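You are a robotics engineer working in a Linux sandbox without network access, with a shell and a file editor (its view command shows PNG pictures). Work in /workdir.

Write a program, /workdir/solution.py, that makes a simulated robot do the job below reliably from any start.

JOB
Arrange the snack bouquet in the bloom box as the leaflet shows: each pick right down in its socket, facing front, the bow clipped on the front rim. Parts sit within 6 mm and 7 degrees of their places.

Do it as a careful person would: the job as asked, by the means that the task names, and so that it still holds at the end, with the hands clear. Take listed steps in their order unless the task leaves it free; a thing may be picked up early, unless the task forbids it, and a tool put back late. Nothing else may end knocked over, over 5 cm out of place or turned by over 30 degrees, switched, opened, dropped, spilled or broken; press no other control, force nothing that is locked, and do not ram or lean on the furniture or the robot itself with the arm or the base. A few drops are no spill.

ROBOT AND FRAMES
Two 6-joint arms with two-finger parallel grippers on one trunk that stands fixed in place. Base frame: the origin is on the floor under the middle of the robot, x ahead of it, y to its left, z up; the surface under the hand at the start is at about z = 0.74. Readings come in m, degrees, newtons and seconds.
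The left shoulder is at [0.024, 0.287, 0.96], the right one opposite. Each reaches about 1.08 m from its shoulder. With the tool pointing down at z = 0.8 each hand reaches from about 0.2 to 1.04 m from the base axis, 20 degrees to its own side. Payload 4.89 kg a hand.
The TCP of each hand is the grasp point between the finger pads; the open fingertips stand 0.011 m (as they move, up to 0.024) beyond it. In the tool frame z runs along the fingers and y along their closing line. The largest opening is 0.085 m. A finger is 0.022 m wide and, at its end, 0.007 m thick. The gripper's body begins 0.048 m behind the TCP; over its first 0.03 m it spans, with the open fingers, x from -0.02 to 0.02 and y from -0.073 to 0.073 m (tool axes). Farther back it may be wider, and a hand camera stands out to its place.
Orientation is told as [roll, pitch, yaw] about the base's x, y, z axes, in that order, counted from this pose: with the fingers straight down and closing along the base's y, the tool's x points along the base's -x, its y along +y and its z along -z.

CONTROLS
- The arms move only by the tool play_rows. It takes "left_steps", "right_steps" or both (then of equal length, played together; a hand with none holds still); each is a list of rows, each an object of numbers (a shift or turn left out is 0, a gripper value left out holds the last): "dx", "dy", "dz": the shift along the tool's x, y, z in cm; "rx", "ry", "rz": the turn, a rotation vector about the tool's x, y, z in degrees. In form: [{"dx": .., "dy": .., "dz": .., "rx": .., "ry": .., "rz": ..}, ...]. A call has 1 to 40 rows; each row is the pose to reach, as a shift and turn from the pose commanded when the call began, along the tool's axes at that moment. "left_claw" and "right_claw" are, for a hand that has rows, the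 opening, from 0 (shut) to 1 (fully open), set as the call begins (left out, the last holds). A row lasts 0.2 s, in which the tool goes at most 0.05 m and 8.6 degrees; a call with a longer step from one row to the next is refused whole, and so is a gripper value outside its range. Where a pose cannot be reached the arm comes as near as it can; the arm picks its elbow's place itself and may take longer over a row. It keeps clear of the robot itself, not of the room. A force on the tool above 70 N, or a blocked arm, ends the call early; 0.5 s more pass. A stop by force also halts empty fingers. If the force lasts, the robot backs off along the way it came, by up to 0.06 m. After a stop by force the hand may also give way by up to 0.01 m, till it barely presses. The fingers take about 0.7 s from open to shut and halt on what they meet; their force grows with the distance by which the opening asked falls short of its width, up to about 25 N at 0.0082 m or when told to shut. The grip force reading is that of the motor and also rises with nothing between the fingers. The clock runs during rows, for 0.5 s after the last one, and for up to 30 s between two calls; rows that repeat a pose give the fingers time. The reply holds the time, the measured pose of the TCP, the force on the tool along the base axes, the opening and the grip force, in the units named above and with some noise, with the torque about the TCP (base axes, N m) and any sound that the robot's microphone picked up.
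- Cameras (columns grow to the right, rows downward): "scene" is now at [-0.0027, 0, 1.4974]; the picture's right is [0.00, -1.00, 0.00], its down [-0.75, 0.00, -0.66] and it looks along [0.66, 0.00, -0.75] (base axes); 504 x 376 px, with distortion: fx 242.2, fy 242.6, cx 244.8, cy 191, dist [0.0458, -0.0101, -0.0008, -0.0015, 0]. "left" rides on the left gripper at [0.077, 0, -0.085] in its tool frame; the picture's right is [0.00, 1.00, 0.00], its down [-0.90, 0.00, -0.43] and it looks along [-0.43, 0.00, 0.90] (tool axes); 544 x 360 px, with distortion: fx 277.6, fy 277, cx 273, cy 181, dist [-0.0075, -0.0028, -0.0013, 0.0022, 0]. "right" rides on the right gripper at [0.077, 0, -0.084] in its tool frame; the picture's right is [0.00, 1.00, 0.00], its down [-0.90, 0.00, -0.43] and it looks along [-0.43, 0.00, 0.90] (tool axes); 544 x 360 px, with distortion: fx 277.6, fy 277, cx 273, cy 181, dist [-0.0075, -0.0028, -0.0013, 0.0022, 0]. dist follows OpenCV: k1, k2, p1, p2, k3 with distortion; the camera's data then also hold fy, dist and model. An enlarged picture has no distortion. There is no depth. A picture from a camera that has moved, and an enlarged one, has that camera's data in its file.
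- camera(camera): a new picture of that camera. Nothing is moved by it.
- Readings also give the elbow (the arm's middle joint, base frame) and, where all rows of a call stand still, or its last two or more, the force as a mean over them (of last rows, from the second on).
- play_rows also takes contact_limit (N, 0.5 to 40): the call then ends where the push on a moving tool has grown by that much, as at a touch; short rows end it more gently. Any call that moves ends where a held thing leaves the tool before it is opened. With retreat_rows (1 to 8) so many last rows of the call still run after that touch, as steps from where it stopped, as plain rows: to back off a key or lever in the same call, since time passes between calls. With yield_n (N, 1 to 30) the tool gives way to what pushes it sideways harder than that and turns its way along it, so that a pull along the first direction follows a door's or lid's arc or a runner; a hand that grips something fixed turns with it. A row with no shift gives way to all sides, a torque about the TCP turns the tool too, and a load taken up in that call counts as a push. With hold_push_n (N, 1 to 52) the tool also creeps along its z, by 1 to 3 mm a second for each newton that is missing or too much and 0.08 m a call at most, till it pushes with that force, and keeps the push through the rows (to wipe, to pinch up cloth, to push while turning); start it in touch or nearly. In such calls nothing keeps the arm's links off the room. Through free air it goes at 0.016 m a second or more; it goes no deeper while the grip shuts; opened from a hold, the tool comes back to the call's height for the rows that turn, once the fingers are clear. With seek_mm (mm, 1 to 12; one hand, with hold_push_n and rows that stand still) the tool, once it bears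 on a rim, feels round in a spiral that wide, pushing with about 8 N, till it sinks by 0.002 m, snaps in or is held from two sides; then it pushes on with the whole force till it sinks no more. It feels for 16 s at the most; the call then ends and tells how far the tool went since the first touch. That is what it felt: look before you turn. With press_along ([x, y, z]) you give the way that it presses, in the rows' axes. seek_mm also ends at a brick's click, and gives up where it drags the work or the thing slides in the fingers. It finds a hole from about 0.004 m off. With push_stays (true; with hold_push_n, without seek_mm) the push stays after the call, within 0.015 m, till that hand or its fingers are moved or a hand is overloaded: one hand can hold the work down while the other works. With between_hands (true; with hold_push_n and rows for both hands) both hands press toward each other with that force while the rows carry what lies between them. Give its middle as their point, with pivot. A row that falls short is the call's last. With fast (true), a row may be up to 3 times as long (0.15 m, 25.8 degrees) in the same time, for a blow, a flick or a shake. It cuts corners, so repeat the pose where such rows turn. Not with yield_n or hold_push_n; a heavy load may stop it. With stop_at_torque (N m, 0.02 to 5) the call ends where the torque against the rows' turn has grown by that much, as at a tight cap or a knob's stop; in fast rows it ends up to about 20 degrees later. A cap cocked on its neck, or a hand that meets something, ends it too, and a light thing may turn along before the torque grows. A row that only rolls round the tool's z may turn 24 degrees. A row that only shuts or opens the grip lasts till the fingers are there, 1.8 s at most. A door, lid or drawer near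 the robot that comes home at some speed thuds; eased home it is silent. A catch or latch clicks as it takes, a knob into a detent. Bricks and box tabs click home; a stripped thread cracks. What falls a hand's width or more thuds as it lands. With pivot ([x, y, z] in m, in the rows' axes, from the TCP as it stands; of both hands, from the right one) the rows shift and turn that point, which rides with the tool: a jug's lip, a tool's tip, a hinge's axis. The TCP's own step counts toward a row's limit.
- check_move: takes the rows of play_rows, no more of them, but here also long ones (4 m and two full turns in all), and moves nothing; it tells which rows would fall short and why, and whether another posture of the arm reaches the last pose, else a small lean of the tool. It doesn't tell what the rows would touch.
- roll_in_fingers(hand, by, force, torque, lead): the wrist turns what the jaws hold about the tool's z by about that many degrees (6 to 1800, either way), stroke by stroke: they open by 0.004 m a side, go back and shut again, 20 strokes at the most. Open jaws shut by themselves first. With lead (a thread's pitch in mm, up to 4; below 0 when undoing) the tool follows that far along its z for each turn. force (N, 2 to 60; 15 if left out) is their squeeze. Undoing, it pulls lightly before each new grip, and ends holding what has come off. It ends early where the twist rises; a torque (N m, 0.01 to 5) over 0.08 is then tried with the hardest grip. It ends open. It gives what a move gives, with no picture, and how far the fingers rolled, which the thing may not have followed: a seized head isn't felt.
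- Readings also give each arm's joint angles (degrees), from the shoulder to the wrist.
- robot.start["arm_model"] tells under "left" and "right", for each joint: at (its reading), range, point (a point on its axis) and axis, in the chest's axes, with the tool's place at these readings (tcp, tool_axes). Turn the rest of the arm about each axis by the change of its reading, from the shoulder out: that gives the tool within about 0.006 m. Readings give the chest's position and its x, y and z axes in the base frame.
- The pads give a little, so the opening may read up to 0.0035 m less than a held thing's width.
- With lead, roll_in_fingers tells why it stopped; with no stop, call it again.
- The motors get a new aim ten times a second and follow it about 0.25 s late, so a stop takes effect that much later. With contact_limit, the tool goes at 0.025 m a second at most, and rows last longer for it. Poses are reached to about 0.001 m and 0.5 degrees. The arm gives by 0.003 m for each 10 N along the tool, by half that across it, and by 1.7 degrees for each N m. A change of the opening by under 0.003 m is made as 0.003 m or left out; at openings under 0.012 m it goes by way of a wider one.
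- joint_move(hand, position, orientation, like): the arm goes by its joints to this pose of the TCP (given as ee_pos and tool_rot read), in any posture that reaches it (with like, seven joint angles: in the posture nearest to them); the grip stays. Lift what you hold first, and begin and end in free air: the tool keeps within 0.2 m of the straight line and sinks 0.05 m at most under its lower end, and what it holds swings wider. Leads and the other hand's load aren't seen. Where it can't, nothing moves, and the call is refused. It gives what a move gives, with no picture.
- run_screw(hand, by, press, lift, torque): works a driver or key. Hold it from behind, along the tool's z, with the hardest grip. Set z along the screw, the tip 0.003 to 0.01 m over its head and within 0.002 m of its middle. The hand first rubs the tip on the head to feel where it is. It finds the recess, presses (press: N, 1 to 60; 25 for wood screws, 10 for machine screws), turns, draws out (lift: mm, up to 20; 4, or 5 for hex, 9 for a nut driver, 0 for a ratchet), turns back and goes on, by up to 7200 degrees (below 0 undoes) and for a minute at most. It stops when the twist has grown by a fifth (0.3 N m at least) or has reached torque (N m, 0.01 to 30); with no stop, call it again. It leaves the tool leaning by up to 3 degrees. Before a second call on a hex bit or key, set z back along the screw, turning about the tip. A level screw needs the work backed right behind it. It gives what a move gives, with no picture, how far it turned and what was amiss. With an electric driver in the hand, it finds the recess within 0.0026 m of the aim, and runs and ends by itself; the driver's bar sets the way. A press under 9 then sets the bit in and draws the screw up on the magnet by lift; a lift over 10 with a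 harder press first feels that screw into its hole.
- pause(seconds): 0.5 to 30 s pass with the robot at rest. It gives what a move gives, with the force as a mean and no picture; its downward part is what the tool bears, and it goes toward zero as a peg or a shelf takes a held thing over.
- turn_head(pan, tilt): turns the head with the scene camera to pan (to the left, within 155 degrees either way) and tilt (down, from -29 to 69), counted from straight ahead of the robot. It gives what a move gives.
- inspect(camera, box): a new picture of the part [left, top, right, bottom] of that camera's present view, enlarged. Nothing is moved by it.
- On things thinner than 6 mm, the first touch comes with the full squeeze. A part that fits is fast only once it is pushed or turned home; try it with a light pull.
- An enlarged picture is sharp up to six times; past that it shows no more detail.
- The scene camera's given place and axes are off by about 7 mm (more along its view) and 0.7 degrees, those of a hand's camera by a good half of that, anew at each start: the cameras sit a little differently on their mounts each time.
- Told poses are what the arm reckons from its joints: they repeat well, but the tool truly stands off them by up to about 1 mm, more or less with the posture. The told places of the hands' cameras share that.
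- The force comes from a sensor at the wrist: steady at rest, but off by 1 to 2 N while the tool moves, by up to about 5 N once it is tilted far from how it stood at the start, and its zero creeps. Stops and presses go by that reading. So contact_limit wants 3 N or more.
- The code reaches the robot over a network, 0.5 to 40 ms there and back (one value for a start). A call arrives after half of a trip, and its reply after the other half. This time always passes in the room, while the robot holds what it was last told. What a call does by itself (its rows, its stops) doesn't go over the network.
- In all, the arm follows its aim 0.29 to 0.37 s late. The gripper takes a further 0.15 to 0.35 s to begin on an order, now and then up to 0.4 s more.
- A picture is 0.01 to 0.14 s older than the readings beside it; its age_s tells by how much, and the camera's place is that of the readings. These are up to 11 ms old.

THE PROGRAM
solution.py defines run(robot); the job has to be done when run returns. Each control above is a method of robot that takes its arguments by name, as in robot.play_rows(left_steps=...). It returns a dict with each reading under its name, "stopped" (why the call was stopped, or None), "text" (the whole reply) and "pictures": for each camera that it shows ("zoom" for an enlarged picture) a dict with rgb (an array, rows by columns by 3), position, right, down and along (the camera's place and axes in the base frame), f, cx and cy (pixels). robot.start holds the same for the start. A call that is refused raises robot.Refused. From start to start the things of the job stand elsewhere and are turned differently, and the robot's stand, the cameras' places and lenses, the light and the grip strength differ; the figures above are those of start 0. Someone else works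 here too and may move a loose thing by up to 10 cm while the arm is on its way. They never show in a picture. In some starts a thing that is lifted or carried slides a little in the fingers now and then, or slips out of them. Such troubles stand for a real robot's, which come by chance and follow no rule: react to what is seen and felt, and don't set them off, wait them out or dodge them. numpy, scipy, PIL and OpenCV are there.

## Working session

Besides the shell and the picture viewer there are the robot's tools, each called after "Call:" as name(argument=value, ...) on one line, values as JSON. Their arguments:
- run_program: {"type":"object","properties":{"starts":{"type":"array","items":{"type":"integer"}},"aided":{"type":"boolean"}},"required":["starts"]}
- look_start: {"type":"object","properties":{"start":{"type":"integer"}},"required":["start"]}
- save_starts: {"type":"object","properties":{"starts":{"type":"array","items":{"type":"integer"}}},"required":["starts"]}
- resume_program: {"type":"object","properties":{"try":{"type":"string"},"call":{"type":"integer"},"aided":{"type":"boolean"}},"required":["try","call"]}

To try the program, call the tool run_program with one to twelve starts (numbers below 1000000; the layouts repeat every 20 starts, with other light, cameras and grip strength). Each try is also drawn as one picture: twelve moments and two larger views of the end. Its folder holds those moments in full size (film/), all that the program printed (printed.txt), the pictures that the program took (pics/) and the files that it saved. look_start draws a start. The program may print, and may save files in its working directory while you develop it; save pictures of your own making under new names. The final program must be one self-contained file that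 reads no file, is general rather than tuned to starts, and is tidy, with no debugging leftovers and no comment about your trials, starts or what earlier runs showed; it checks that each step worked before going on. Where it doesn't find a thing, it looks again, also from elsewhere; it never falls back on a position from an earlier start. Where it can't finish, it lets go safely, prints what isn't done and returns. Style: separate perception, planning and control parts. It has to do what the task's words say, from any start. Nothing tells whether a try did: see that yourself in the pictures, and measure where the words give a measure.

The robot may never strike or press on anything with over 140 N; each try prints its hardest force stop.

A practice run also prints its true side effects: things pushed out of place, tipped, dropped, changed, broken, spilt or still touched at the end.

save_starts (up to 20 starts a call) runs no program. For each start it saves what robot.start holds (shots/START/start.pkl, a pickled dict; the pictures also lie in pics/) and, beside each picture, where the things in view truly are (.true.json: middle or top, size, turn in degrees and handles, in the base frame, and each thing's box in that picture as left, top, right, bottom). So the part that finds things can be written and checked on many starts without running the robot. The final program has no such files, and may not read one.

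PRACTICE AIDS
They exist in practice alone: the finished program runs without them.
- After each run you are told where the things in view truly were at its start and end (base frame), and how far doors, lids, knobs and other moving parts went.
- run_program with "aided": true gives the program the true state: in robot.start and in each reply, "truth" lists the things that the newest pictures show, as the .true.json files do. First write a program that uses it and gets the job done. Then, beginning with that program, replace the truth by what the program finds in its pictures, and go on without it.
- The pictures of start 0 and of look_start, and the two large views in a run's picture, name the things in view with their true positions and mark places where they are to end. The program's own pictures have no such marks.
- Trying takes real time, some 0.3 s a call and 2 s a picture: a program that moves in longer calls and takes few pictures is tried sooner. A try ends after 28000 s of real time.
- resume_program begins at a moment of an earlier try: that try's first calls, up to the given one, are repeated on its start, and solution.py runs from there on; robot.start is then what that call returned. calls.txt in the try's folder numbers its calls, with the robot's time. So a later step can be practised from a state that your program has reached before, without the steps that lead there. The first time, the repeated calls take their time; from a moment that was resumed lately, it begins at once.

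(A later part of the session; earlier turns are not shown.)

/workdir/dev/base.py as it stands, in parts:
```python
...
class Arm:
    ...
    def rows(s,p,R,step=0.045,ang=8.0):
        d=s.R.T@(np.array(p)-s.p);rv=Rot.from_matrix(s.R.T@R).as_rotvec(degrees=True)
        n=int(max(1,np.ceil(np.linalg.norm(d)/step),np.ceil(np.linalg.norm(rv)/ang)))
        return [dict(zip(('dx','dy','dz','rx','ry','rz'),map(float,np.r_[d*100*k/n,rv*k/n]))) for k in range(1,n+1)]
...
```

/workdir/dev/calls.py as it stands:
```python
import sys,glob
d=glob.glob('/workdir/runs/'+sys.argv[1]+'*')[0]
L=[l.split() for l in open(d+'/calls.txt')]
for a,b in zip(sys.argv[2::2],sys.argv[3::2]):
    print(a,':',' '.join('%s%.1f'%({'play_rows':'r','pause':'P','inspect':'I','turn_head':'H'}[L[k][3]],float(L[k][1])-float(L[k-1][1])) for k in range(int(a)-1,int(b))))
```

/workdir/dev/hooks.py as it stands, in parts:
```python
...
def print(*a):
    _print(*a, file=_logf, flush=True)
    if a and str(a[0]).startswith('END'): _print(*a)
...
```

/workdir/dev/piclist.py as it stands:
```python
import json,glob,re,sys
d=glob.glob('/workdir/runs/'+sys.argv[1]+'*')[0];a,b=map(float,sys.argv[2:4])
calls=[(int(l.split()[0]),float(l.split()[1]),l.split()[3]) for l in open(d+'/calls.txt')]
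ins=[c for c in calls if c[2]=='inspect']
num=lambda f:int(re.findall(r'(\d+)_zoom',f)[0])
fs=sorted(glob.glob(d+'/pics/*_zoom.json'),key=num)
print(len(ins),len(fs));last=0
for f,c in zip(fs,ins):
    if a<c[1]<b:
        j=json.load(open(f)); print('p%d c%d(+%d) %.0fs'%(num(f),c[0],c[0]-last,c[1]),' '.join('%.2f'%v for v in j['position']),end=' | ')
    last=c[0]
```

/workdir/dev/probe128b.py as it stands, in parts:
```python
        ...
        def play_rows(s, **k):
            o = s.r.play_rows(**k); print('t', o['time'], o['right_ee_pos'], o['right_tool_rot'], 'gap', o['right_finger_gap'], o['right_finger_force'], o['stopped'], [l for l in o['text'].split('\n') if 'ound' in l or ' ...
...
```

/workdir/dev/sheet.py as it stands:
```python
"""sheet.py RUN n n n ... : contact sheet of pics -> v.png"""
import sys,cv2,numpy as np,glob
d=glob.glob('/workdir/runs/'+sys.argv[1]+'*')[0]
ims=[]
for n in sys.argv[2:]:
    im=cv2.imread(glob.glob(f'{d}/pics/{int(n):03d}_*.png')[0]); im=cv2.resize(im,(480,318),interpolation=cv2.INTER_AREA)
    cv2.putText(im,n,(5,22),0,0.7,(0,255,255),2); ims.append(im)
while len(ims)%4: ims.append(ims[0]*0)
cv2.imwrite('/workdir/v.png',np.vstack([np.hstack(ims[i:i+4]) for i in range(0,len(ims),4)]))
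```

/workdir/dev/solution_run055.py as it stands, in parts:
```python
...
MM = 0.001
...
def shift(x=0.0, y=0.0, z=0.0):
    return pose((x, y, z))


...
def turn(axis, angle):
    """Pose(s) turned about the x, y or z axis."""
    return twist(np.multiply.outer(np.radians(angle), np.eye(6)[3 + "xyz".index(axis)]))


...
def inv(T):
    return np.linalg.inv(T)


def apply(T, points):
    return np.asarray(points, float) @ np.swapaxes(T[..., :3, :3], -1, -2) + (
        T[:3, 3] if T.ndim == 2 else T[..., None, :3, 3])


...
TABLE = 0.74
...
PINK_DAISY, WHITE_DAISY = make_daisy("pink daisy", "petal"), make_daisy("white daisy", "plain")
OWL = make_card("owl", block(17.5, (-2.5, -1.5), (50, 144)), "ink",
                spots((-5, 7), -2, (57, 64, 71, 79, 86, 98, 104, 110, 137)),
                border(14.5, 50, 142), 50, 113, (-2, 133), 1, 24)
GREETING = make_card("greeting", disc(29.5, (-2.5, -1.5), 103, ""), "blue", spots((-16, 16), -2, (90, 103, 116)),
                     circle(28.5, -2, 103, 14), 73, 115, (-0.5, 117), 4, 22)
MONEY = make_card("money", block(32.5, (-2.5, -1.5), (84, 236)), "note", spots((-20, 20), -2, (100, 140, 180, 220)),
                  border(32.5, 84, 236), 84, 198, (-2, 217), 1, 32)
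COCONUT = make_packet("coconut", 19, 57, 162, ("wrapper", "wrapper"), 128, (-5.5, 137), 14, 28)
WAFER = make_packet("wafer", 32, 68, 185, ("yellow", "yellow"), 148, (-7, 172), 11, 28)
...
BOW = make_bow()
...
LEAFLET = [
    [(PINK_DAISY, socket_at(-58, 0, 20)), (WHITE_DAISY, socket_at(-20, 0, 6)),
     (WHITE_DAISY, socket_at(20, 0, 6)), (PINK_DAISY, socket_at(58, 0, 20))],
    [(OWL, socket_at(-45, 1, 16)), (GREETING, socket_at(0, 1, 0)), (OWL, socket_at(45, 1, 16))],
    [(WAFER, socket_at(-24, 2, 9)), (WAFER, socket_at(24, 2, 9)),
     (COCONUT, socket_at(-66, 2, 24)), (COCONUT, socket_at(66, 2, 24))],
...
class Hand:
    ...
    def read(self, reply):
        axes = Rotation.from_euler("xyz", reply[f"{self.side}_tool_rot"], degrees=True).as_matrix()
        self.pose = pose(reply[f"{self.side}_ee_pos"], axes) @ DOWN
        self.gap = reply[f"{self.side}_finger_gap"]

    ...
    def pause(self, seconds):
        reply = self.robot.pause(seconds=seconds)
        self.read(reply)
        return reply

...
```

```bash
cd /workdir && cat > dev/measure.py <<'E'
"""measure.py FILE : lines 'start box(x y yaw) then kind x y z yaw ...' in mm/deg"""
exec(open('/workdir/dev/lib.py').read())
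K=dict(p=PINK_DAISY,w=WHITE_DAISY,o=OWL,g=GREETING,c=COCONUT,f=WAFER,m=MONEY,b=BOW);rows=[]
for line in open(sys.argv[1]):
    parts=line.strip().split(';');s,x,y,a=map(float,parts[0].split());B=shift(x*MM,y*MM,TABLE)@turn('z',a);used=set()
    for p in parts[1:]:
        k,*v=p.split();v=np.array(v,float);seats=[T for st in LEAFLET for kk,T in st if kk is K[k]]
        loc=[apply(inv(B@T),v[:3]*MM)*1000 for T in seats];i=int(np.argmin([abs(l.ravel()[0]) for l in loc]));used.add((k,i))
        rows.append((int(s),k,loc[i].ravel(),(v[3]-a+180)%360-180))
    assert len(used)==15,(s,len(used))
mid={k:np.median([r[2] for r in rows if r[1]==k],0)*(0,1,1) for k in K};print({k:v.round(1).tolist() for k,v in mid.items()})
for s in sorted({r[0] for r in rows}):
    e=[(np.linalg.norm(r[2]-mid[r[1]]),r[1]) for r in rows if r[0]==s];print(s,'%.1f mm (%s)'%max(e),'%.0f deg'%max(abs(r[3]) for r in rows if r[0]==s))
E
cat > /tmp/t055.txt <<'E'
100 688 -8 38;p 658 -89 821 35;w 697 -58 823 40;w 736 -28 823 41;p 774 2 821 37;o 646 -58 848 40;g 697 -18 845 38;o 748 22 847 37;c 606 -63 852 38;f 654 -26 869 40;f 714 22 869 38;c 761 61 852 39;m 600 -29 890 38;m 730 74 890 39;m 665 22 896 38;b 726 -56 796 37
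101 610 37 -59;p 533 77 821 -62;w 559 34 823 -56;w 584 -8 823 -59;p 609 -50 821 -57;o 632 -26 847 -58;g 599 30 845 -58;o 565 86 847 -59;c 566 126 852 -58;f 597 74 869 -58;f 637 7 869 -59;c 668 -45 852 -57;m 601 128 890 -60;m 643 57 896 -59;m 685 -14 890 -60;b 558 5 795 -61
102 559 -44 -62;p 484 -1 821 -63;w 507 -44 823 -62;w 531 -88 823 -63;p 554 -131 821 -63;o 578 -108 847 -61;g 547 -50 845 -62;o 517 7 847 -63;c 519 48 852 -64;f 547 -6 869 -63;f 584 -76 869 -58;c 613 -129 851 -59;m 595 -26 896 -61;m 554 48 890 -63;m 633 -99 890 -59;b 506 -76 794 -62
103 668 -51 -116;p 659 35 821 -118;w 638 -9 823 -116;w 616 -53 823 -118;p 595 -97 821 -117;o 627 -103 848 -116;g 656 -45 845 -116;o 684 14 847 -116;c 632 -144 852 -115;f 693 -20 870 -116;f 659 -90 870 -115;c 719 36 851 -119;m 740 6 890 -116;m 704 -69 896 -116;m 668 -143 890 -116;b 613 -23 795 -116
104 746 79 -84;p 693 148 821 -81;w 698 99 823 -82;w 703 50 824 -84;p 708 1 821 -84;o 726 142 848 -83;g 732 78 845 -85;o 739 13 847 -85;c 743 179 852 -87;f 749 118 869 -84;f 757 41 869 -85;c 763 -19 852 -84;m 776 165 890 -85;m 784 83 896 -84;m 791 2 891 -85;b 685 72 795 -84
105 527 -47 -155;p 574 25 821 -155;w 531 4 823 -158;w 485 -17 823 -155;p 441 -38 821 -155;o 463 -63 848 -154;g 521 -35 845 -154;o 580 -8 847 -156;c 621 -13 852 -156;f 566 -39 870 -156;f 495 -72 869 -153;c 441 -98 852 -154;m 619 -49 890 -155;m 544 -84 896 -155;m 470 -119 890 -156;b 504 9 794 -155
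106 653 -34 -17;p 710 -99 821 -21;w 615 -70 823 -20;w 663 -85 823 -21;p 569 -56 821 -20;o 711 -66 847 -16;g 649 -47 845 -17;o 587 -28 847 -16;c 560 2 852 -17;f 618 -16 869 -17;f 692 -38 869 -16;c 750 -56 852 -16;m 585 27 890 -17;m 742 -20 890 -18;m 664 3 896 -18;b 637 -93 795 -18
107 626 86 -76;p 564 147 821 -79;w 587 51 823 -76;w 576 99 823 -79;p 599 3 821 -76;o 628 19 847 -77;g 613 82 845 -76;o 597 145 847 -75;c 610 184 852 -76;f 624 125 869 -78;f 642 50 869 -77;c 657 -9 852 -76;m 663 95 896 -75;m 644 175 890 -76;m 682 14 890 -75;b 566 73 794 -76
172 569 -24 138;p 546 60 821 138;w 618 -7 823 140;w 581 27 823 141;p 655 -40 821 133;o 531 30 847 138;g 578 -14 845 138;o 626 -57 847 138;c 491 38 852 137;f 593 -55 869 138;f 536 -3 869 137;c 637 -96 852 138;m 604 -108 890 137;m 543 -52 896 137;m 482 2 891 137;b 612 20 796 136
173 643 -98 107;p 665 -14 821 106;w 693 -109 823 107;w 679 -61 823 107;p 708 -155 821 108;o 637 -32 847 106;g 656 -94 845 107;o 675 -156 847 106;c 607 -5 852 107;f 625 -63 869 106;f 647 -137 869 105;c 664 -195 852 105;m 606 -109 896 107;m 630 -188 890 107;m 583 -30 890 106;b 702 -82 794 106
174 627 51 66;p 639 -35 821 64;w 659 10 823 66;w 679 56 823 67;p 698 100 821 66;o 665 105 847 67;g 639 46 845 66;o 613 -14 847 66;c 660 145 852 66;f 605 19 869 66;f 636 89 869 67;c 580 -37 852 65;m 559 -9 890 65;m 592 66 896 65;m 625 142 890 66;b 683 28 794 67
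175 480 84 163;p 563 106 821 167;w 516 121 823 167;w 469 135 823 165;p 422 150 821 166;o 421 117 847 163;g 484 98 845 163;o 546 78 847 164;c 573 48 852 160;f 514 65 869 162;f 440 88 870 162;c 382 105 852 162;m 547 22 890 164;m 468 46 896 161;m 389 70 890 163;b 499 142 794 163
E
python3 dev/measure.py /tmp/t055.txt; python3 dev/piclist.py 055_start106 125 1000
```

```text
{'p': [0.0, -6.5, 46.1], 'w': [0.0, -6.5, 45.6], 'o': [0.0, -0.6, 72.1], 'g': [0.0, -0.4, 67.3], 'c': [0.0, -5.3, 81.5], 'f': [0.0, -5.6, 92.5], 'm': [0.0, -0.2, 118.3], 'b': [-0.0, -6.7, -13.5]}
100 1.9 mm (c) 3 deg
101 1.2 mm (f) 3 deg
102 3.5 mm (b) 4 deg
103 2.0 mm (f) 3 deg
104 2.6 mm (m) 3 deg
105 2.9 mm (b) 3 deg
106 2.0 mm (b) 4 deg
107 2.1 mm (m) 3 deg
172 2.9 mm (b) 5 deg
173 2.0 mm (b) 2 deg
174 1.9 mm (b) 2 deg
175 1.4 mm (f) 4 deg
201 201
p74 c59(+2) 130s 0.43 0.24 1.10 | p77 c61(+2) 134s 0.63 0.06 1.15 | p81 c64(+3) 144s 0.62 -0.24 1.03 | p91 c72(+8) 164s 0.62 -0.24 1.04 | p94 c75(+3) 169s 0.71 -0.07 0.96 | p106 c84(+9) 197s 0.67 -0.02 0.98 | p110 c88(+4) 204s 0.47 0.16 1.00 | p112 c90(+2) 205s 0.37 -0.01 0.95 | p118 c95(+5) 218s 0.43 -0.01 0.89 | p120 c97(+2) 220s 0.43 -0.01 0.88 | p135 c109(+12) 251s 0.66 -0.12 1.02 | p148 c120(+11) 282s 0.67 0.02 0.96 | p152 c124(+4) 290s 0.39 0.06 0.96 | p155 c126(+2) 291s 0.43 -0.14 0.97 | p161 c132(+6) 305s 0.53 -0.04 1.05 | p164 c134(+2) 307s 0.53 -0.04 0.99 | p177 c146(+12) 337s 0.68 -0.22 1.02 | p187 c155(+9) 364s 0.71 -0.02 0.96 | p191 c158(+3) 370s 0.45 0.09 0.96 | p193 c160(+2) 371s 0.44 -0.11 0.97 | p198 c165(+5) 384s 0.61 -0.06 1.07 | p201 c167(+2) 386s 0.61 -0.06 1.01 | p214 c179(+12) 419s 0.76 -0.38 1.05 | p216 c181(+2) 424s 0.50 -0.34 1.05 | p219 c183(+2) 429s 0.74 -0.20 1.05 | p221 c185(+2) 440s 0.64 -0.45 0.94 | p223 c187(+2) 443s 0.47 -0.44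 0.99 | p225 c189(+2) 448s 0.55 -0.13 0.99 | p228 c191(+2) 457s 0.64 -0.45 0.94 | p230 c193(+2) 462s 0.45 -0.31 0.94 | p232 c195(+2) 465s 0.55 -0.13 0.99 | p235 c198(+3) 474s 0.56 -0.26 0.91 | p244 c206(+8) 497s 0.64 -0.45 0.94 | p246 c208(+2) 502s 0.47 -0.23 0.94 | p248 c210(+2) 505s 0.56 -0.17 0.94 | p252 c213(+3) 518s 0.67 -0.40 0.91 | p260 c221(+8) 538s 0.64 -0.45 0.94 | p263 c223(+2) 543s 0.42 -0.26 0.99 | p265 c225(+2) 546s 0.55 -0.13 0.99 | p268 c228(+3) 559s 0.67 -0.40 0.91 | p277 c236(+8) 578s 0.64 -0.45 0.94 | p279 c238(+2) 584s 0.47 -0.24 0.94 | p281 c240(+2) 586s 0.56 -0.17 0.94 | p284 c243(+3) 599s 0.66 -0.41 0.91 | p293 c251(+8) 618s 0.64 -0.45 0.94 | p295 c253(+2) 621s 0.47 -0.44 0.99 | p297 c255(+2) 626s 0.55 -0.13 0.99 | p301 c258(+3) 638s 0.66 -0.41 0.91 | p309 c266(+8) 658s 0.64 -0.45 0.94 | p311 c268(+2) 663s 0.47 -0.24 0.94 | p313 c270(+2) 666s 0.56 -0.17 0.94 | p317 c273(+3) 674s 0.58 -0.28 0.91 | p324 c280(+7) 696s 0.64 -0.45 0.94 | p326 c282(+2) 701s 0.47 -0.24 0.94 | p328 c284(+2) 704s 0.56 -0.17 0.94 | p332 c287(+3) 716s 0.64 -0.40 0.91 | p340 c295(+8) 735s 0.64 -0.45 0.94 | p342 c297(+2) 738s 0.47 -0.44 0.99 | p344 c299(+2) 743s 0.55 -0.13 0.99 | p348 c302(+3) 756s 0.65 -0.41 0.91 | p357 c311(+9) 778s 0.82 -0.11 1.10 | p359 c313(+2) 781s 0.63 -0.30 1.17 | p361 c315(+2) 785s 0.40 -0.12 1.17 | p364 c317(+2) 789s 0.63 0.14 1.10 | p366 c319(+2) 797s 0.64 -0.45 0.94 | p368 c321(+2) 800s 0.47 -0.44 0.99 | p370 c323(+2) 805s 0.55 -0.13 0.99 | p373 c326(+3) 818s 0.66 -0.41 0.91 | p381 c333(+7) 836s 0.64 -0.45 0.94 | p383 c335(+2) 839s 0.47 -0.44 0.99 | p385 c337(+2) 844s 0.55 -0.13 0.99 | p387 c339(+2) 853s 0.72 -0.51 1.13 | p389 c341(+2) 857s 0.49 -0.39 1.05 | p391 c343(+2) 861s 0.58 -0.18 1.13 | p393 c345(+2) 870s 0.59 -0.38 0.94 | p395 c347(+2) 873s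 0.48 -0.36 0.94 | p398 c349(+2) 878s 0.51 -0.09 0.94 | p400 c351(+2) 888s 0.59 -0.38 0.94 | p402 c353(+2) 890s 0.48 -0.36 0.94 | p404 c355(+2) 896s 0.51 -0.09 0.94 | p410 c361(+6) 918s 0.50 -0.15 0.88 | p419 c369(+8) 944s 0.32 -0.14 1.07 | p423 c373(+4) 955s 0.70 -0.14 1.07 | p425 c375(+2) 956s 0.51 -0.16 1.01 | 
```

```bash
cd /workdir && python3 dev/sheet.py 055_start106 228 230 232 235 244 252 260 268 293 317 340 348 373 381 393 410
```

```text
(no output)
```

View /workdir/v.png

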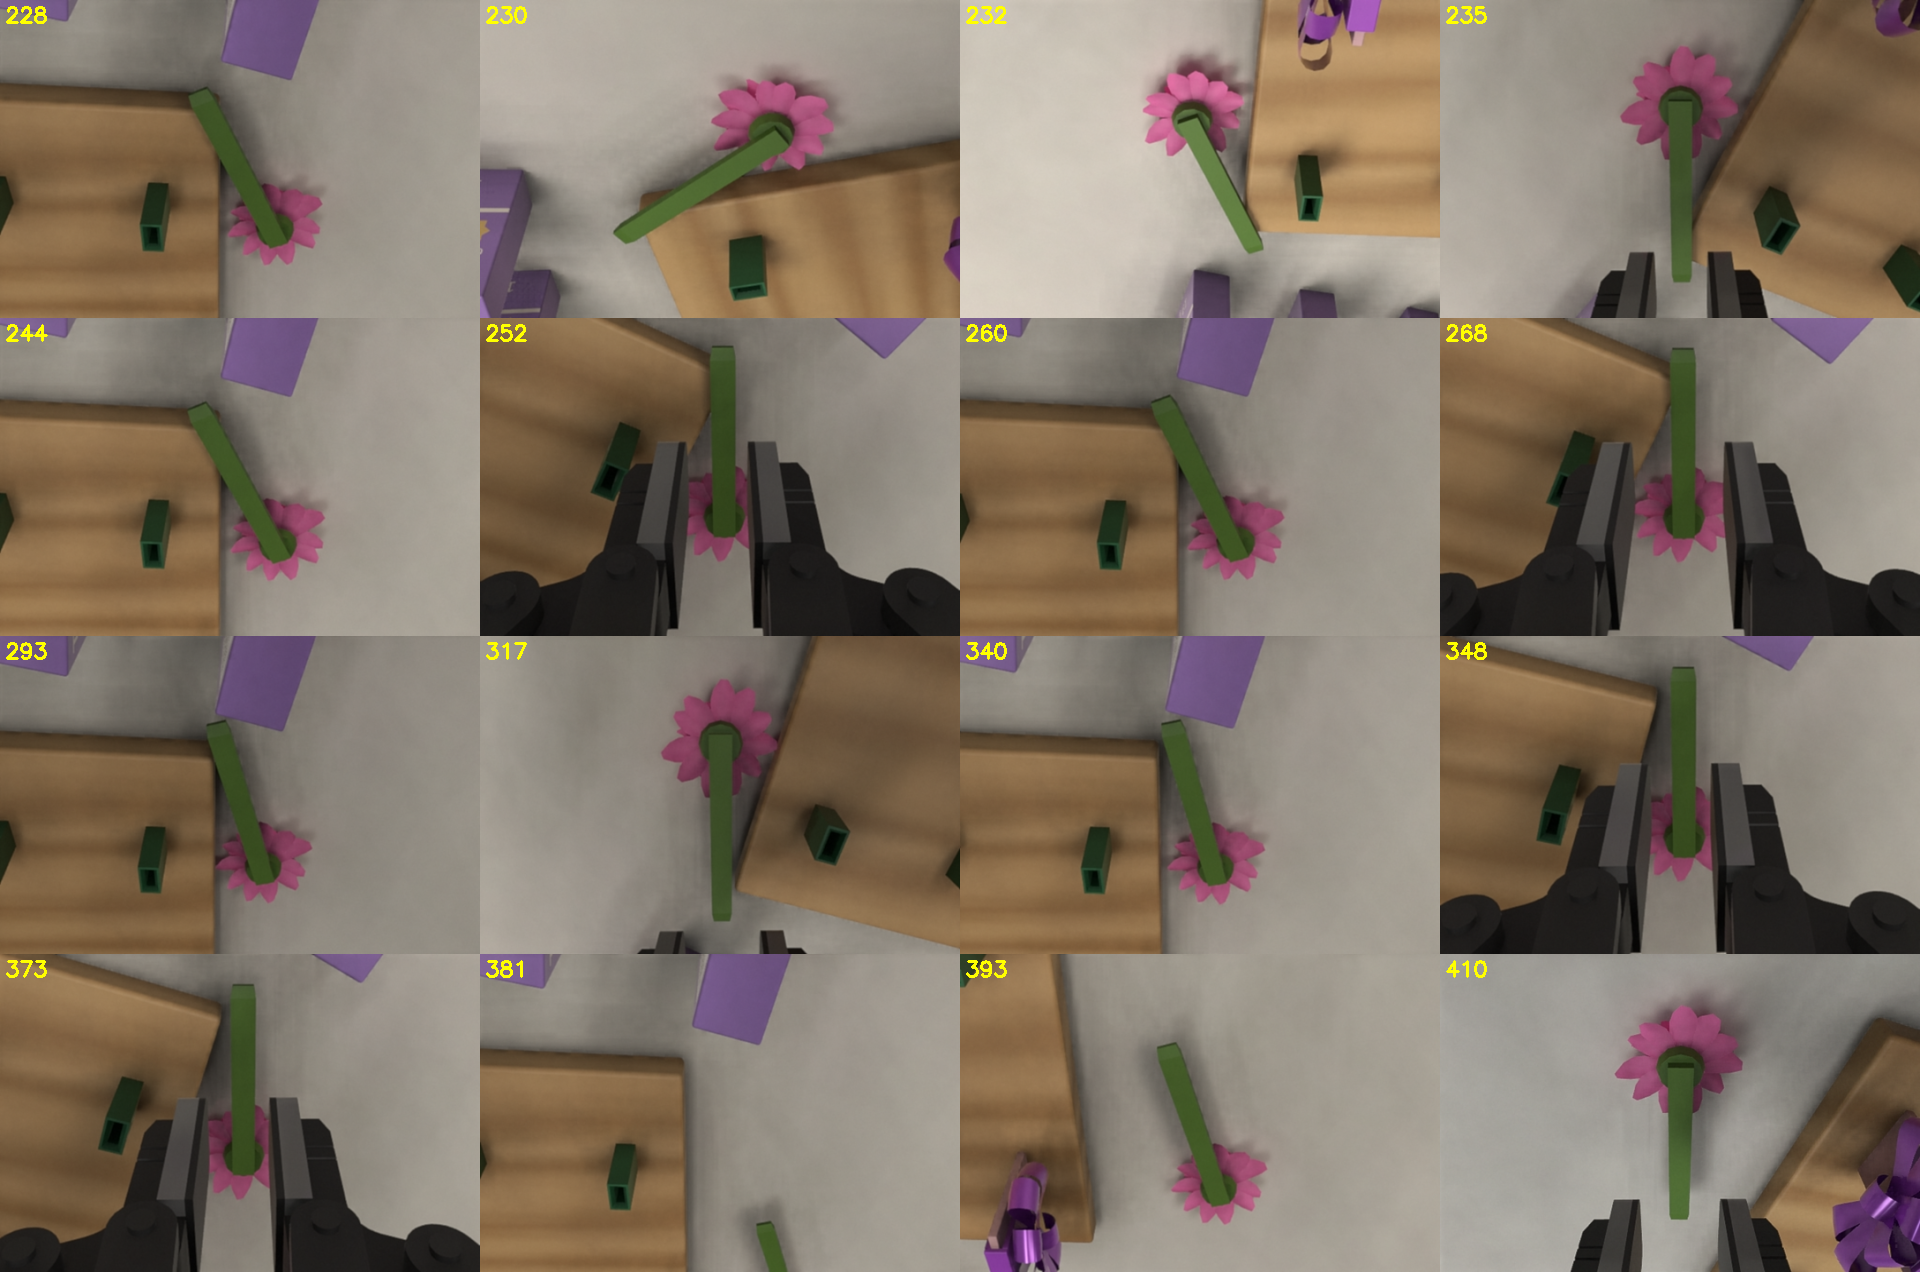

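```bash
cd /workdir && python3 dev/piclist.py 055_start173 380 700; echo; grep -n turn_head runs/055_start173/calls.txt | head -8; grep -n turn_head runs/055_start174/calls.txt | head; for r in runs/0{41,48,52,55}*; do echo -n "${r#runs/}:$(grep -c 'did not close' $r/printed.txt) "; done
```

```text
177 177
p208 c172(+6) 397s 0.65 0.03 1.05 | p210 c174(+2) 399s 0.65 0.03 0.99 | p223 c186(+12) 431s 0.66 -0.49 1.16 | p226 c188(+2) 436s 0.62 -0.26 1.05 | p228 c190(+2) 440s 0.81 -0.32 1.13 | p231 c193(+3) 453s 0.69 -0.54 0.94 | p233 c195(+2) 457s 0.49 -0.49 0.94 | p236 c197(+2) 463s 0.78 -0.32 0.99 | p239 c200(+3) 476s 0.69 -0.54 0.94 | p241 c202(+2) 480s 0.49 -0.49 0.94 | p243 c204(+2) 487s 0.78 -0.32 0.99 | p247 c207(+3) 496s 0.63 -0.32 0.91 | p256 c215(+8) 519s 0.66 -0.56 0.94 | p258 c217(+2) 523s 0.49 -0.49 0.94 | p260 c219(+2) 529s 0.81 -0.31 1.03 | p263 c222(+3) 543s 0.61 -0.47 0.91 | p272 c230(+8) 562s 0.69 -0.54 0.94 | p274 c232(+2) 566s 0.49 -0.49 0.94 | p276 c234(+2) 572s 0.75 -0.34 0.94 | p284 c241(+7) 597s 0.59 -0.27 0.88 | p288 c245(+4) 609s 0.58 -0.28 0.88 | p292 c248(+3) 616s 0.35 -0.38 1.08 | p294 c250(+2) 623s 0.65 -0.15 1.08 | p296 c252(+2) 624s 0.42 -0.13 0.90 | p312 c267(+15) 676s 0.35 -0.30 0.94 | p316 c270(+3) 683s 0.49 -0.02 0.96 | p318 c272(+2) 684s 0.64 -0.30 0.94 | p324 c278(+6) 699s 0.68 -0.06 1.06 | 
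3:3 8.3 s turn_head
5:5 11.2 s turn_head
723:723 1795.9 s turn_head
734:734 1823.1 s turn_head
744:744 1843.5 s turn_head
3:3 8.5 s turn_head
5:5 11.5 s turn_head
606:606 1494.0 s turn_head
616:616 1520.6 s turn_head
626:626 1541.4 s turn_head
041_start132:2 041_start133:0 041_start134:3 041_start135:0 041_start136:2 041_start137:0 041_start138:0 041_start139:1 041_start140:1 041_start141:1 041_start142:3 041_start143:2 048_start144:1 048_start145:0 048_start146:1 048_start147:2 048_start148:1 048_start149:3 048_start150:1 048_start151:1 048_start152:2 048_start153:3 048_start154:3 048_start155:0 052_start156:2 052_start157:0 052_start158:0 052_start159:1 052_start160:1 052_start161:1 052_start162:2 052_start163:2 052_start164:1 052_start165:0 052_start166:4 052_start167:2 055_start100:1 055_start101:1 055_start102:2 055_start103:4 055_start104:1 055_start105:0 055_start106:10 055_start107:2 055_start172:2 055_start173:3 055_start174:3 055_start175:0 
```

```bash
cd /workdir && python3 dev/piclist.py 055_start174 1380 1680; echo; python3 dev/calls.py 055_start174 590 607;  python3 dev/piclist.py 055_start173 1700 1930; echo; python3 dev/calls.py 055_start173 700 724
```

```text
202 202
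p631 c575(+14) 1409s 0.55 0.50 1.05 | p633 c577(+2) 1413s 0.45 0.32 1.05 | p635 c579(+2) 1417s 0.64 0.19 1.12 | p639 c582(+3) 1429s 0.69 0.54 1.03 | p643 c586(+4) 1438s 0.39 0.35 0.93 | p645 c588(+2) 1442s 0.60 0.26 0.93 | p648 c591(+3) 1454s 0.69 0.54 1.03 | p650 c593(+2) 1459s 0.31 0.39 1.03 | p652 c595(+2) 1464s 0.63 0.28 0.93 | p655 c598(+3) 1473s 0.56 0.31 0.90 | p664 c607(+9) 1494s -0.00 0.01 1.50 | p668 c610(+3) 1502s 0.72 0.09 1.19 | p670 c612(+2) 1508s 0.53 -0.02 1.19 | p672 c614(+2) 1512s 0.68 -0.06 1.19 | p675 c617(+3) 1521s -0.01 -0.03 1.50 | p678 c620(+3) 1528s 0.73 -0.39 1.17 | p680 c622(+2) 1530s 0.63 -0.36 1.17 | p682 c624(+2) 1535s 0.68 -0.18 1.17 | p685 c627(+3) 1541s -0.01 0.03 1.50 | p687 c629(+2) 1546s 0.64 0.42 1.16 | p689 c631(+2) 1550s 0.59 0.23 1.17 | p691 c633(+2) 1553s 0.70 0.21 1.17 | p694 c636(+3) 1563s 0.68 0.54 1.03 | p697 c639(+3) 1570s 0.39 0.35 0.93 | p699 c641(+2) 1574s 0.60 0.26 0.93 | p703 c644(+3) 1582s 0.56 0.33 0.90 | p707 c648(+4) 1594s 0.54 0.30 0.89 | p715 c656(+8) 1616s 0.70 -0.10 1.10 | p719 c660(+4) 1627s 0.28 -0.04 1.04 | p721 c662(+2) 1628s 0.50 -0.02 0.97 | 
590 : r4.8 I0.1 r5.0 I0.0 r5.3 I0.0 r6.0 r2.2 I0.0 r5.3 r1.0 r1.3 r2.0 r3.2 r3.1 r4.4 H1.1 I0.0
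177 177
p751 c688(+2) 1702s 0.39 -0.17 1.20 | p753 c690(+2) 1706s 0.57 0.08 1.14 | p760 c697(+7) 1729s 0.64 -0.33 0.96 | p761 c698(+1) 1729s 0.64 -0.33 0.96 | p769 c706(+8) 1750s 0.39 -0.48 0.97 | p771 c708(+2) 1754s 0.65 -0.42 0.95 | p773 c710(+2) 1755s 0.49 -0.29 0.94 | p779 c715(+5) 1776s 0.72 0.02 0.97 | p788 c724(+9) 1796s -0.00 -0.01 1.50 | p790 c726(+2) 1802s 0.75 -0.12 1.19 | p792 c728(+2) 1808s 0.54 -0.10 1.19 | p795 c731(+3) 1814s 0.67 0.01 1.19 | p799 c735(+4) 1823s -0.01 -0.03 1.50 | p801 c737(+2) 1827s 0.64 -0.39 1.17 | p803 c739(+2) 1832s 0.70 -0.24 1.17 | p805 c741(+2) 1835s 0.83 -0.28 1.17 | p809 c745(+4) 1844s -0.01 0.02 1.50 | p811 c747(+2) 1850s 0.59 0.03 1.25 | p814 c750(+3) 1855s 0.48 0.10 1.25 | p819 c754(+4) 1864s 0.62 0.27 1.17 | p825 c760(+6) 1886s 0.51 -0.52 0.97 | p827 c762(+2) 1888s 0.71 -0.40 0.97 | p829 c764(+2) 1890s 0.50 -0.29 0.95 | p834 c769(+5) 1911s 0.72 0.02 0.97 | p836 c771(+2) 1913s 0.72 -0.06 0.93 | 
700 : r1.4 r5.9 r2.0 r3.4 r3.3 r3.6 I0.0 r3.5 I0.0 P1.0 I0.0 r6.2 r2.4 r5.8 r6.8 I0.0 r2.0 r1.5 r1.4 r2.4 r3.9 r2.2 r5.4 H1.1 I0.1
```

```bash
cd /workdir && python3 dev/sheet.py 055_start174 648 655 703 707 && cp v.png /tmp/v1.png && python3 dev/sheet.py 055_start173 239 247 263 284 779 788 834 836 && python3 -c "
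import cv2,numpy as np;cv2.imwrite('/workdir/v.png',np.vstack([cv2.imread('/tmp/v1.png'),cv2.imread('/workdir/v.png')]))"
```

```text
(no output)
```

View /workdir/v.png

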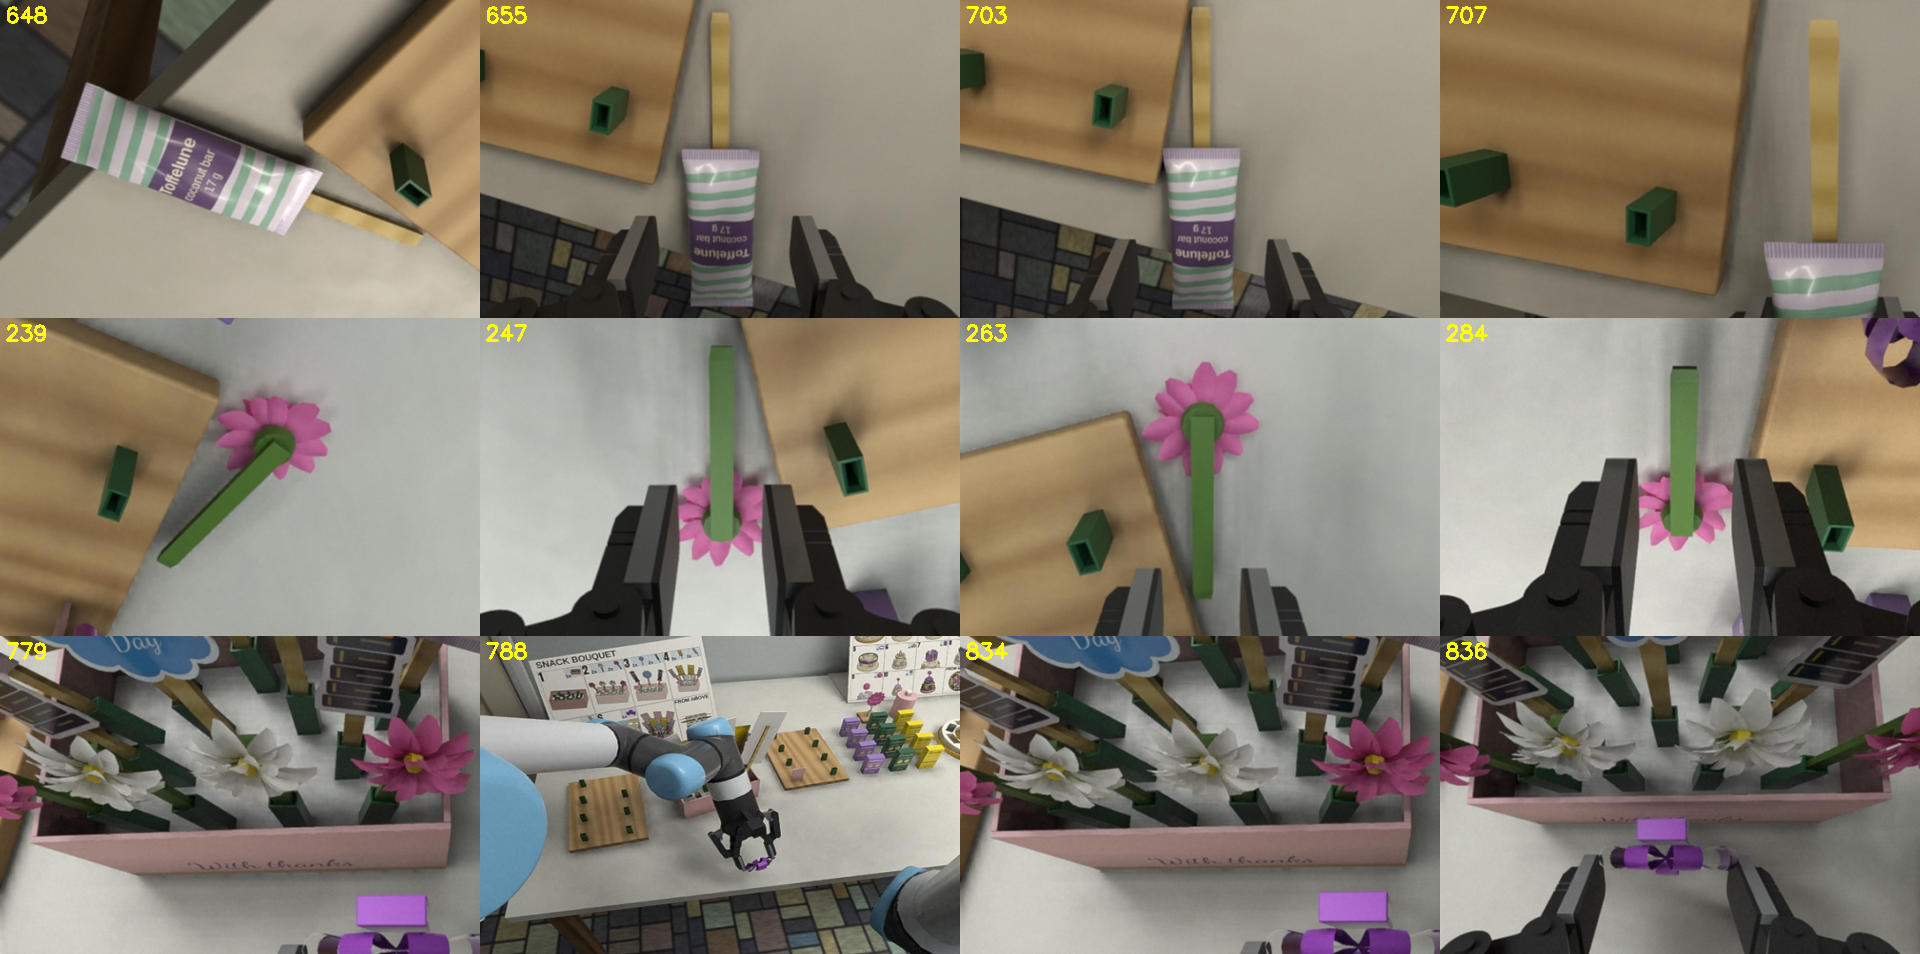

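```bash
cd /workdir && grep -l "did not get where" runs/*/printed.txt runs/*/log.txt; cat > solution.py <<'E'
KEYS=("left_ee_pos","left_tool_rot","left_joint angles","left_contact_force","left_finger_gap","left_finger_force")
def show(tag,s): print(tag,s.get("stopped"),[s.get(k) for k in KEYS])
def run(robot):
    s=robot.start
    show("start",s); print(s["text"][:500])
    if s["left_ee_pos"][1]>0.2:
        show("pause",robot.pause(seconds=1))
        robot.inspect(camera="left",box=[136,150,408,330])
        g=s["left_finger_gap"]
        while g>0.022:
            g-=0.0035
            show("close %.3f"%g,robot.play_rows(left_steps=[{}]*4,left_claw=g/0.085))
        robot.inspect(camera="left",box=[136,150,408,330])
    else:
        robot.camera(camera="scene"); robot.camera(camera="left")
    raise RuntimeError("probe only")
E
```

```text
runs/016_start3/printed.txt
runs/036_start128/printed.txt
runs/041_start138/printed.txt
runs/055_start173/printed.txt
runs/016_start3/log.txt
runs/017_start9/log.txt
runs/020_start21/log.txt
runs/025_start18/log.txt
runs/026_start40/log.txt
runs/028_start64/log.txt
runs/029_start79/log.txt
runs/032_start95/log.txt
```

Call:
resume_program(try="055_start174", call=600)

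```text
start 174: the program crashed; ended at 1495 s after 12 calls; force stops 0; side effects: bq bar1 is still touched; picture: runs/056_start174/film.png
truly, at the start (base frame, m): bloom box middle [0.63, 0.051, 0.774], turned 66.0 degrees; pink daisy pick middle [0.612, -0.321, 0.801], turned -90.0 degrees; white daisy pick middle [0.672, -0.225, 0.801], turned -90.0 degrees; white daisy pick middle [0.65, -0.316, 0.762], turned -160.0 degrees; pink daisy pick middle [0.732, -0.225, 0.801], turned -90.0 degrees; owl pick middle [0.798, -0.225, 0.828], turned -90.0 degrees; greeting pick middle [0.738, -0.321, 0.823], turned -90.0 degrees; owl pick middle [0.797, -0.321, 0.828], turned -90.0 degrees; coconut pick middle [0.531, 0.386, 0.747], turned 21.0 degrees; wafer pick middle [0.64, 0.364, 0.848], turned -85.0 degrees; wafer pick middle [0.648, 0.268, 0.848], turned -85.0 degrees; coconut pick middle [0.59, 0.204, 0.747], turned -90.0 degrees; money pick middle [0.703, 0.369, 0.874], turned -85.0 degrees; money pick middle [0.712, 0.273, 0.874], turned -85.0 degrees; money pick middle [0.763, 0.374, 0.874], turned -85.0 degrees; clip-on bow middle [0.613, -0.225, 0.786], turned -90.0 degrees
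truly, at the end (base frame, m): bloom box middle [0.63, 0.05, 0.774], turned 66.0 degrees; pink daisy pick middle [0.701, 0.099, 0.821], turned 66.0 degrees; owl pick middle [0.668, 0.104, 0.847], turned 67.0 degrees; greeting pick middle [0.642, 0.045, 0.845], turned 66.0 degrees; owl pick middle [0.616, -0.015, 0.847], turned 66.0 degrees; coconut pick middle [0.529, 0.386, 0.747], turned 20.0 degrees; wafer pick middle [0.607, 0.017, 0.869], turned 66.0 degrees; wafer pick middle [0.638, 0.088, 0.87], turned 67.0 degrees; coconut pick middle [0.582, -0.037, 0.852], turned 66.0 degrees; money pick middle [0.703, 0.369, 0.874], turned -85.0 degrees; money pick middle [0.719, 0.274, 0.874], turned -85.0 degrees; money pick middle [0.765, 0.374, 0.874], turned -85.0 degrees; clip-on bow middle [0.616, -0.224, 0.786], turned -90.0 degrees; snack rack middle [0.682, 0.319, 0.759], turned -85.0 degrees; wafer snack box middle [0.62, -0.557, 0.777], turned -90.0 degrees; cracker snack box middle [0.62, -0.482, 0.777], turned -88.0 degrees
start None [[0.5295, 0.3821, 0.7768], [-0.1, -0.3, 110.3], [-11.7, 21.1, 0.0, 128.4, 149.5, 90.4, 98.6], [-0.3, 0.4, 1.0], 0.052, 0.0]
time: 1478.9
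left_ee_pos: [0.5295, 0.3821, 0.7768]
left_tool_rot: [-0.1, -0.3, 110.3]
left_contact_force: [-0.3, 0.4, 1.0]
left_ft_torque: [-0.06, -0.01, -0.03]
left_finger_gap: 0.052
left_finger_force: 0.0
left_joint angles: [-11.7, 21.1, 0.0, 128.4, 149.5, 90.4, 98.6]
left_elbow: [0.2111, 0.4439, 1.3569]
right_ee_pos: [0.4004, -0.6203, 1.1182]
right_tool_rot: [0.3, -0.4, -0.1]
right_contact_force: [0.5, 0.3, -1.3]
right_ft_torque: [-0.04, 0.08, 0.02]
right_finger_gap: 0.0281
right_finger_force
pause None [[0.5294, 0.3821, 0.7768], [-0.1, -0.3, 110.3], [-11.7, 21.1, 0.0, 128.4, 149.5, 90.4, 98.6], [-0.3, 0.2, 0.9], 0.052, 0.0]
close 0.048 None [[0.5294, 0.3821, 0.7768], [-0.1, -0.3, 110.3], [-11.7, 21.1, 0.0, 128.4, 149.5, 90.4, 98.6], [-0.2, 0.4, 0.9], 0.0488, 0.0]
close 0.045 None [[0.5294, 0.3821, 0.7768], [-0.1, -0.3, 110.3], [-11.7, 21.1, 0.0, 128.4, 149.5, 90.4, 98.6], [-0.1, 0.5, 1.0], 0.0448, 0.0]
close 0.041 None [[0.5294, 0.3821, 0.7768], [-0.1, -0.3, 110.3], [-11.7, 21.1, 0.0, 128.4, 149.5, 90.4, 98.6], [-0.7, 0.5, 0.8], 0.0419, 0.2]
close 0.038 None [[0.5294, 0.3821, 0.7768], [-0.1, -0.3, 110.3], [-11.7, 21.1, 0.0, 128.4, 149.5, 90.4, 98.6], [-0.3, 0.5, 1.1], 0.038, 0.1]
close 0.034 None [[0.5294, 0.3821, 0.7768], [-0.1, -0.3, 110.3], [-11.7, 21.1, 0.0, 128.4, 149.5, 90.4, 98.6], [-0.4, 0.3, 0.8], 0.0347, 0.1]
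close 0.031 None [[0.5294, 0.3825, 0.7774], [-0.1, -0.4, 110.3], [-11.7, 21.0, 0.0, 128.4, 149.5, 90.4, 98.6], [-0.8, 0.7, 2.4], 0.0311, 0.4]
close 0.027 None [[0.5295, 0.3824, 0.7778], [0.0, 0.0, 110.3], [-11.9, 20.9, 0.0, 128.4, 149.4, 90.0, 98.4], [-1.2, 1.1, 3.6], 0.0272, 0.0]
close 0.024 None [[0.5296, 0.3817, 0.7779], [0.0, -0.1, 110.4], [-11.9, 20.9, 0.0, 128.4, 149.3, 90.1, 98.5], [-0.6, 1.1, 3.5], 0.0239, 0.0]
close 0.020 None [[0.5296, 0.3817, 0.7781], [-0.1, -0.1, 110.4], [-11.8, 20.9, 0.0, 128.4, 149.3, 90.1, 98.5], [-0.2, 1.0, 4.1], 0.02, 0.0]
Traceback (most recent call last):
  File "solution.py", line 16, in run
    raise RuntimeError("probe only")
RuntimeError: probe only
```

Call:
resume_program(try="055_start173", call=718)

```text
start 173: the program crashed; ended at 1781 s after 2 calls; force stops 0; side effects: bq bow is still touched; picture: runs/057_start173/film.png
truly, at the start (base frame, m): bloom box middle [0.644, -0.098, 0.774], turned 107.0 degrees; pink daisy pick middle [0.62, -0.41, 0.748], turned -9.0 degrees; white daisy pick middle [0.704, -0.303, 0.801], turned -85.0 degrees; white daisy pick middle [0.712, -0.399, 0.801], turned -85.0 degrees; pink daisy pick middle [0.764, -0.298, 0.801], turned -85.0 degrees; owl pick middle [0.829, -0.293, 0.828], turned -85.0 degrees; greeting pick middle [0.778, -0.393, 0.823], turned -85.0 degrees; owl pick middle [0.838, -0.388, 0.828], turned -85.0 degrees; coconut pick middle [0.516, 0.196, 0.837], turned -85.0 degrees; wafer pick middle [0.576, 0.201, 0.848], turned -85.0 degrees; wafer pick middle [0.584, 0.105, 0.848], turned -85.0 degrees; coconut pick middle [0.525, 0.1, 0.837], turned -85.0 degrees; money pick middle [0.639, 0.207, 0.874], turned -85.0 degrees; money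 pick middle [0.648, 0.111, 0.874], turned -85.0 degrees; money pick middle [0.699, 0.212, 0.874], turned -85.0 degrees; clip-on bow middle [0.646, -0.308, 0.786], turned -85.0 degrees
truly, at the end (base frame, m): bloom box middle [0.644, -0.098, 0.774], turned 106.0 degrees; pink daisy pick middle [0.667, -0.014, 0.821], turned 106.0 degrees; white daisy pick middle [0.695, -0.109, 0.823], turned 107.0 degrees; white daisy pick middle [0.681, -0.061, 0.823], turned 109.0 degrees; pink daisy pick middle [0.708, -0.155, 0.821], turned 108.0 degrees; owl pick middle [0.639, -0.032, 0.847], turned 106.0 degrees; greeting pick middle [0.657, -0.094, 0.845], turned 106.0 degrees; owl pick middle [0.676, -0.156, 0.847], turned 105.0 degrees; coconut pick middle [0.609, -0.005, 0.852], turned 107.0 degrees; wafer pick middle [0.627, -0.063, 0.87], turned 106.0 degrees; wafer pick middle [0.648, -0.137, 0.869], turned 105.0 degrees; coconut pick middle [0.665, -0.195, 0.852], turned 105.0 degrees; money pick middle [0.608, -0.109, 0.896], turned 106.0 degrees; money pick middle [0.63, -0.188, 0.89], turned 106.0 degrees; money pick middle [0.585, -0.03, 0.891], turned 105.0 degrees; clip-on bow middle [0.717, -0.073, 0.814], turned 106.0 degrees
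start None [[0.7362, -0.0667, 0.8197], [-6.9, 34.0, 12.3], [19.7, 80.0, 0.0, 5.7, 59.5, 66.6, 28.6], [-0.2, -0.9, -0.5], 0.056, 24.6]
time: 1780.9
left_ee_pos: [0.7362, -0.0667, 0.8197]
left_tool_rot: [-6.9, 34.0, 12.3]
left_contact_force: [-0.2, -0.9, -0.5]
left_mean force: [-0.09, -0.94, -0.44]
left_ft_torque: [0.1, 0.07, -0.12]
left_finger_gap: 0.056
left_finger_force: 24.6
left_joint angles: [19.7, 80.0, 0.0, 5.7, 59.5, 66.6, 28.6]
left_elbow: [0.4521, 0.272, 1.0341]
right_ee_pos: [0.4005, -0.6188, 1.1206]
right_tool_rot: [-0.3, -0.2, 0.2]
right_contact_force: [0.8, -0.5, 1.1]
right_mean force: [0.73, -0.28, 0.87]
right_ft
Traceback (most recent call last):
  File "solution.py", line 16, in run
    raise RuntimeError("probe only")
RuntimeError: probe only
```

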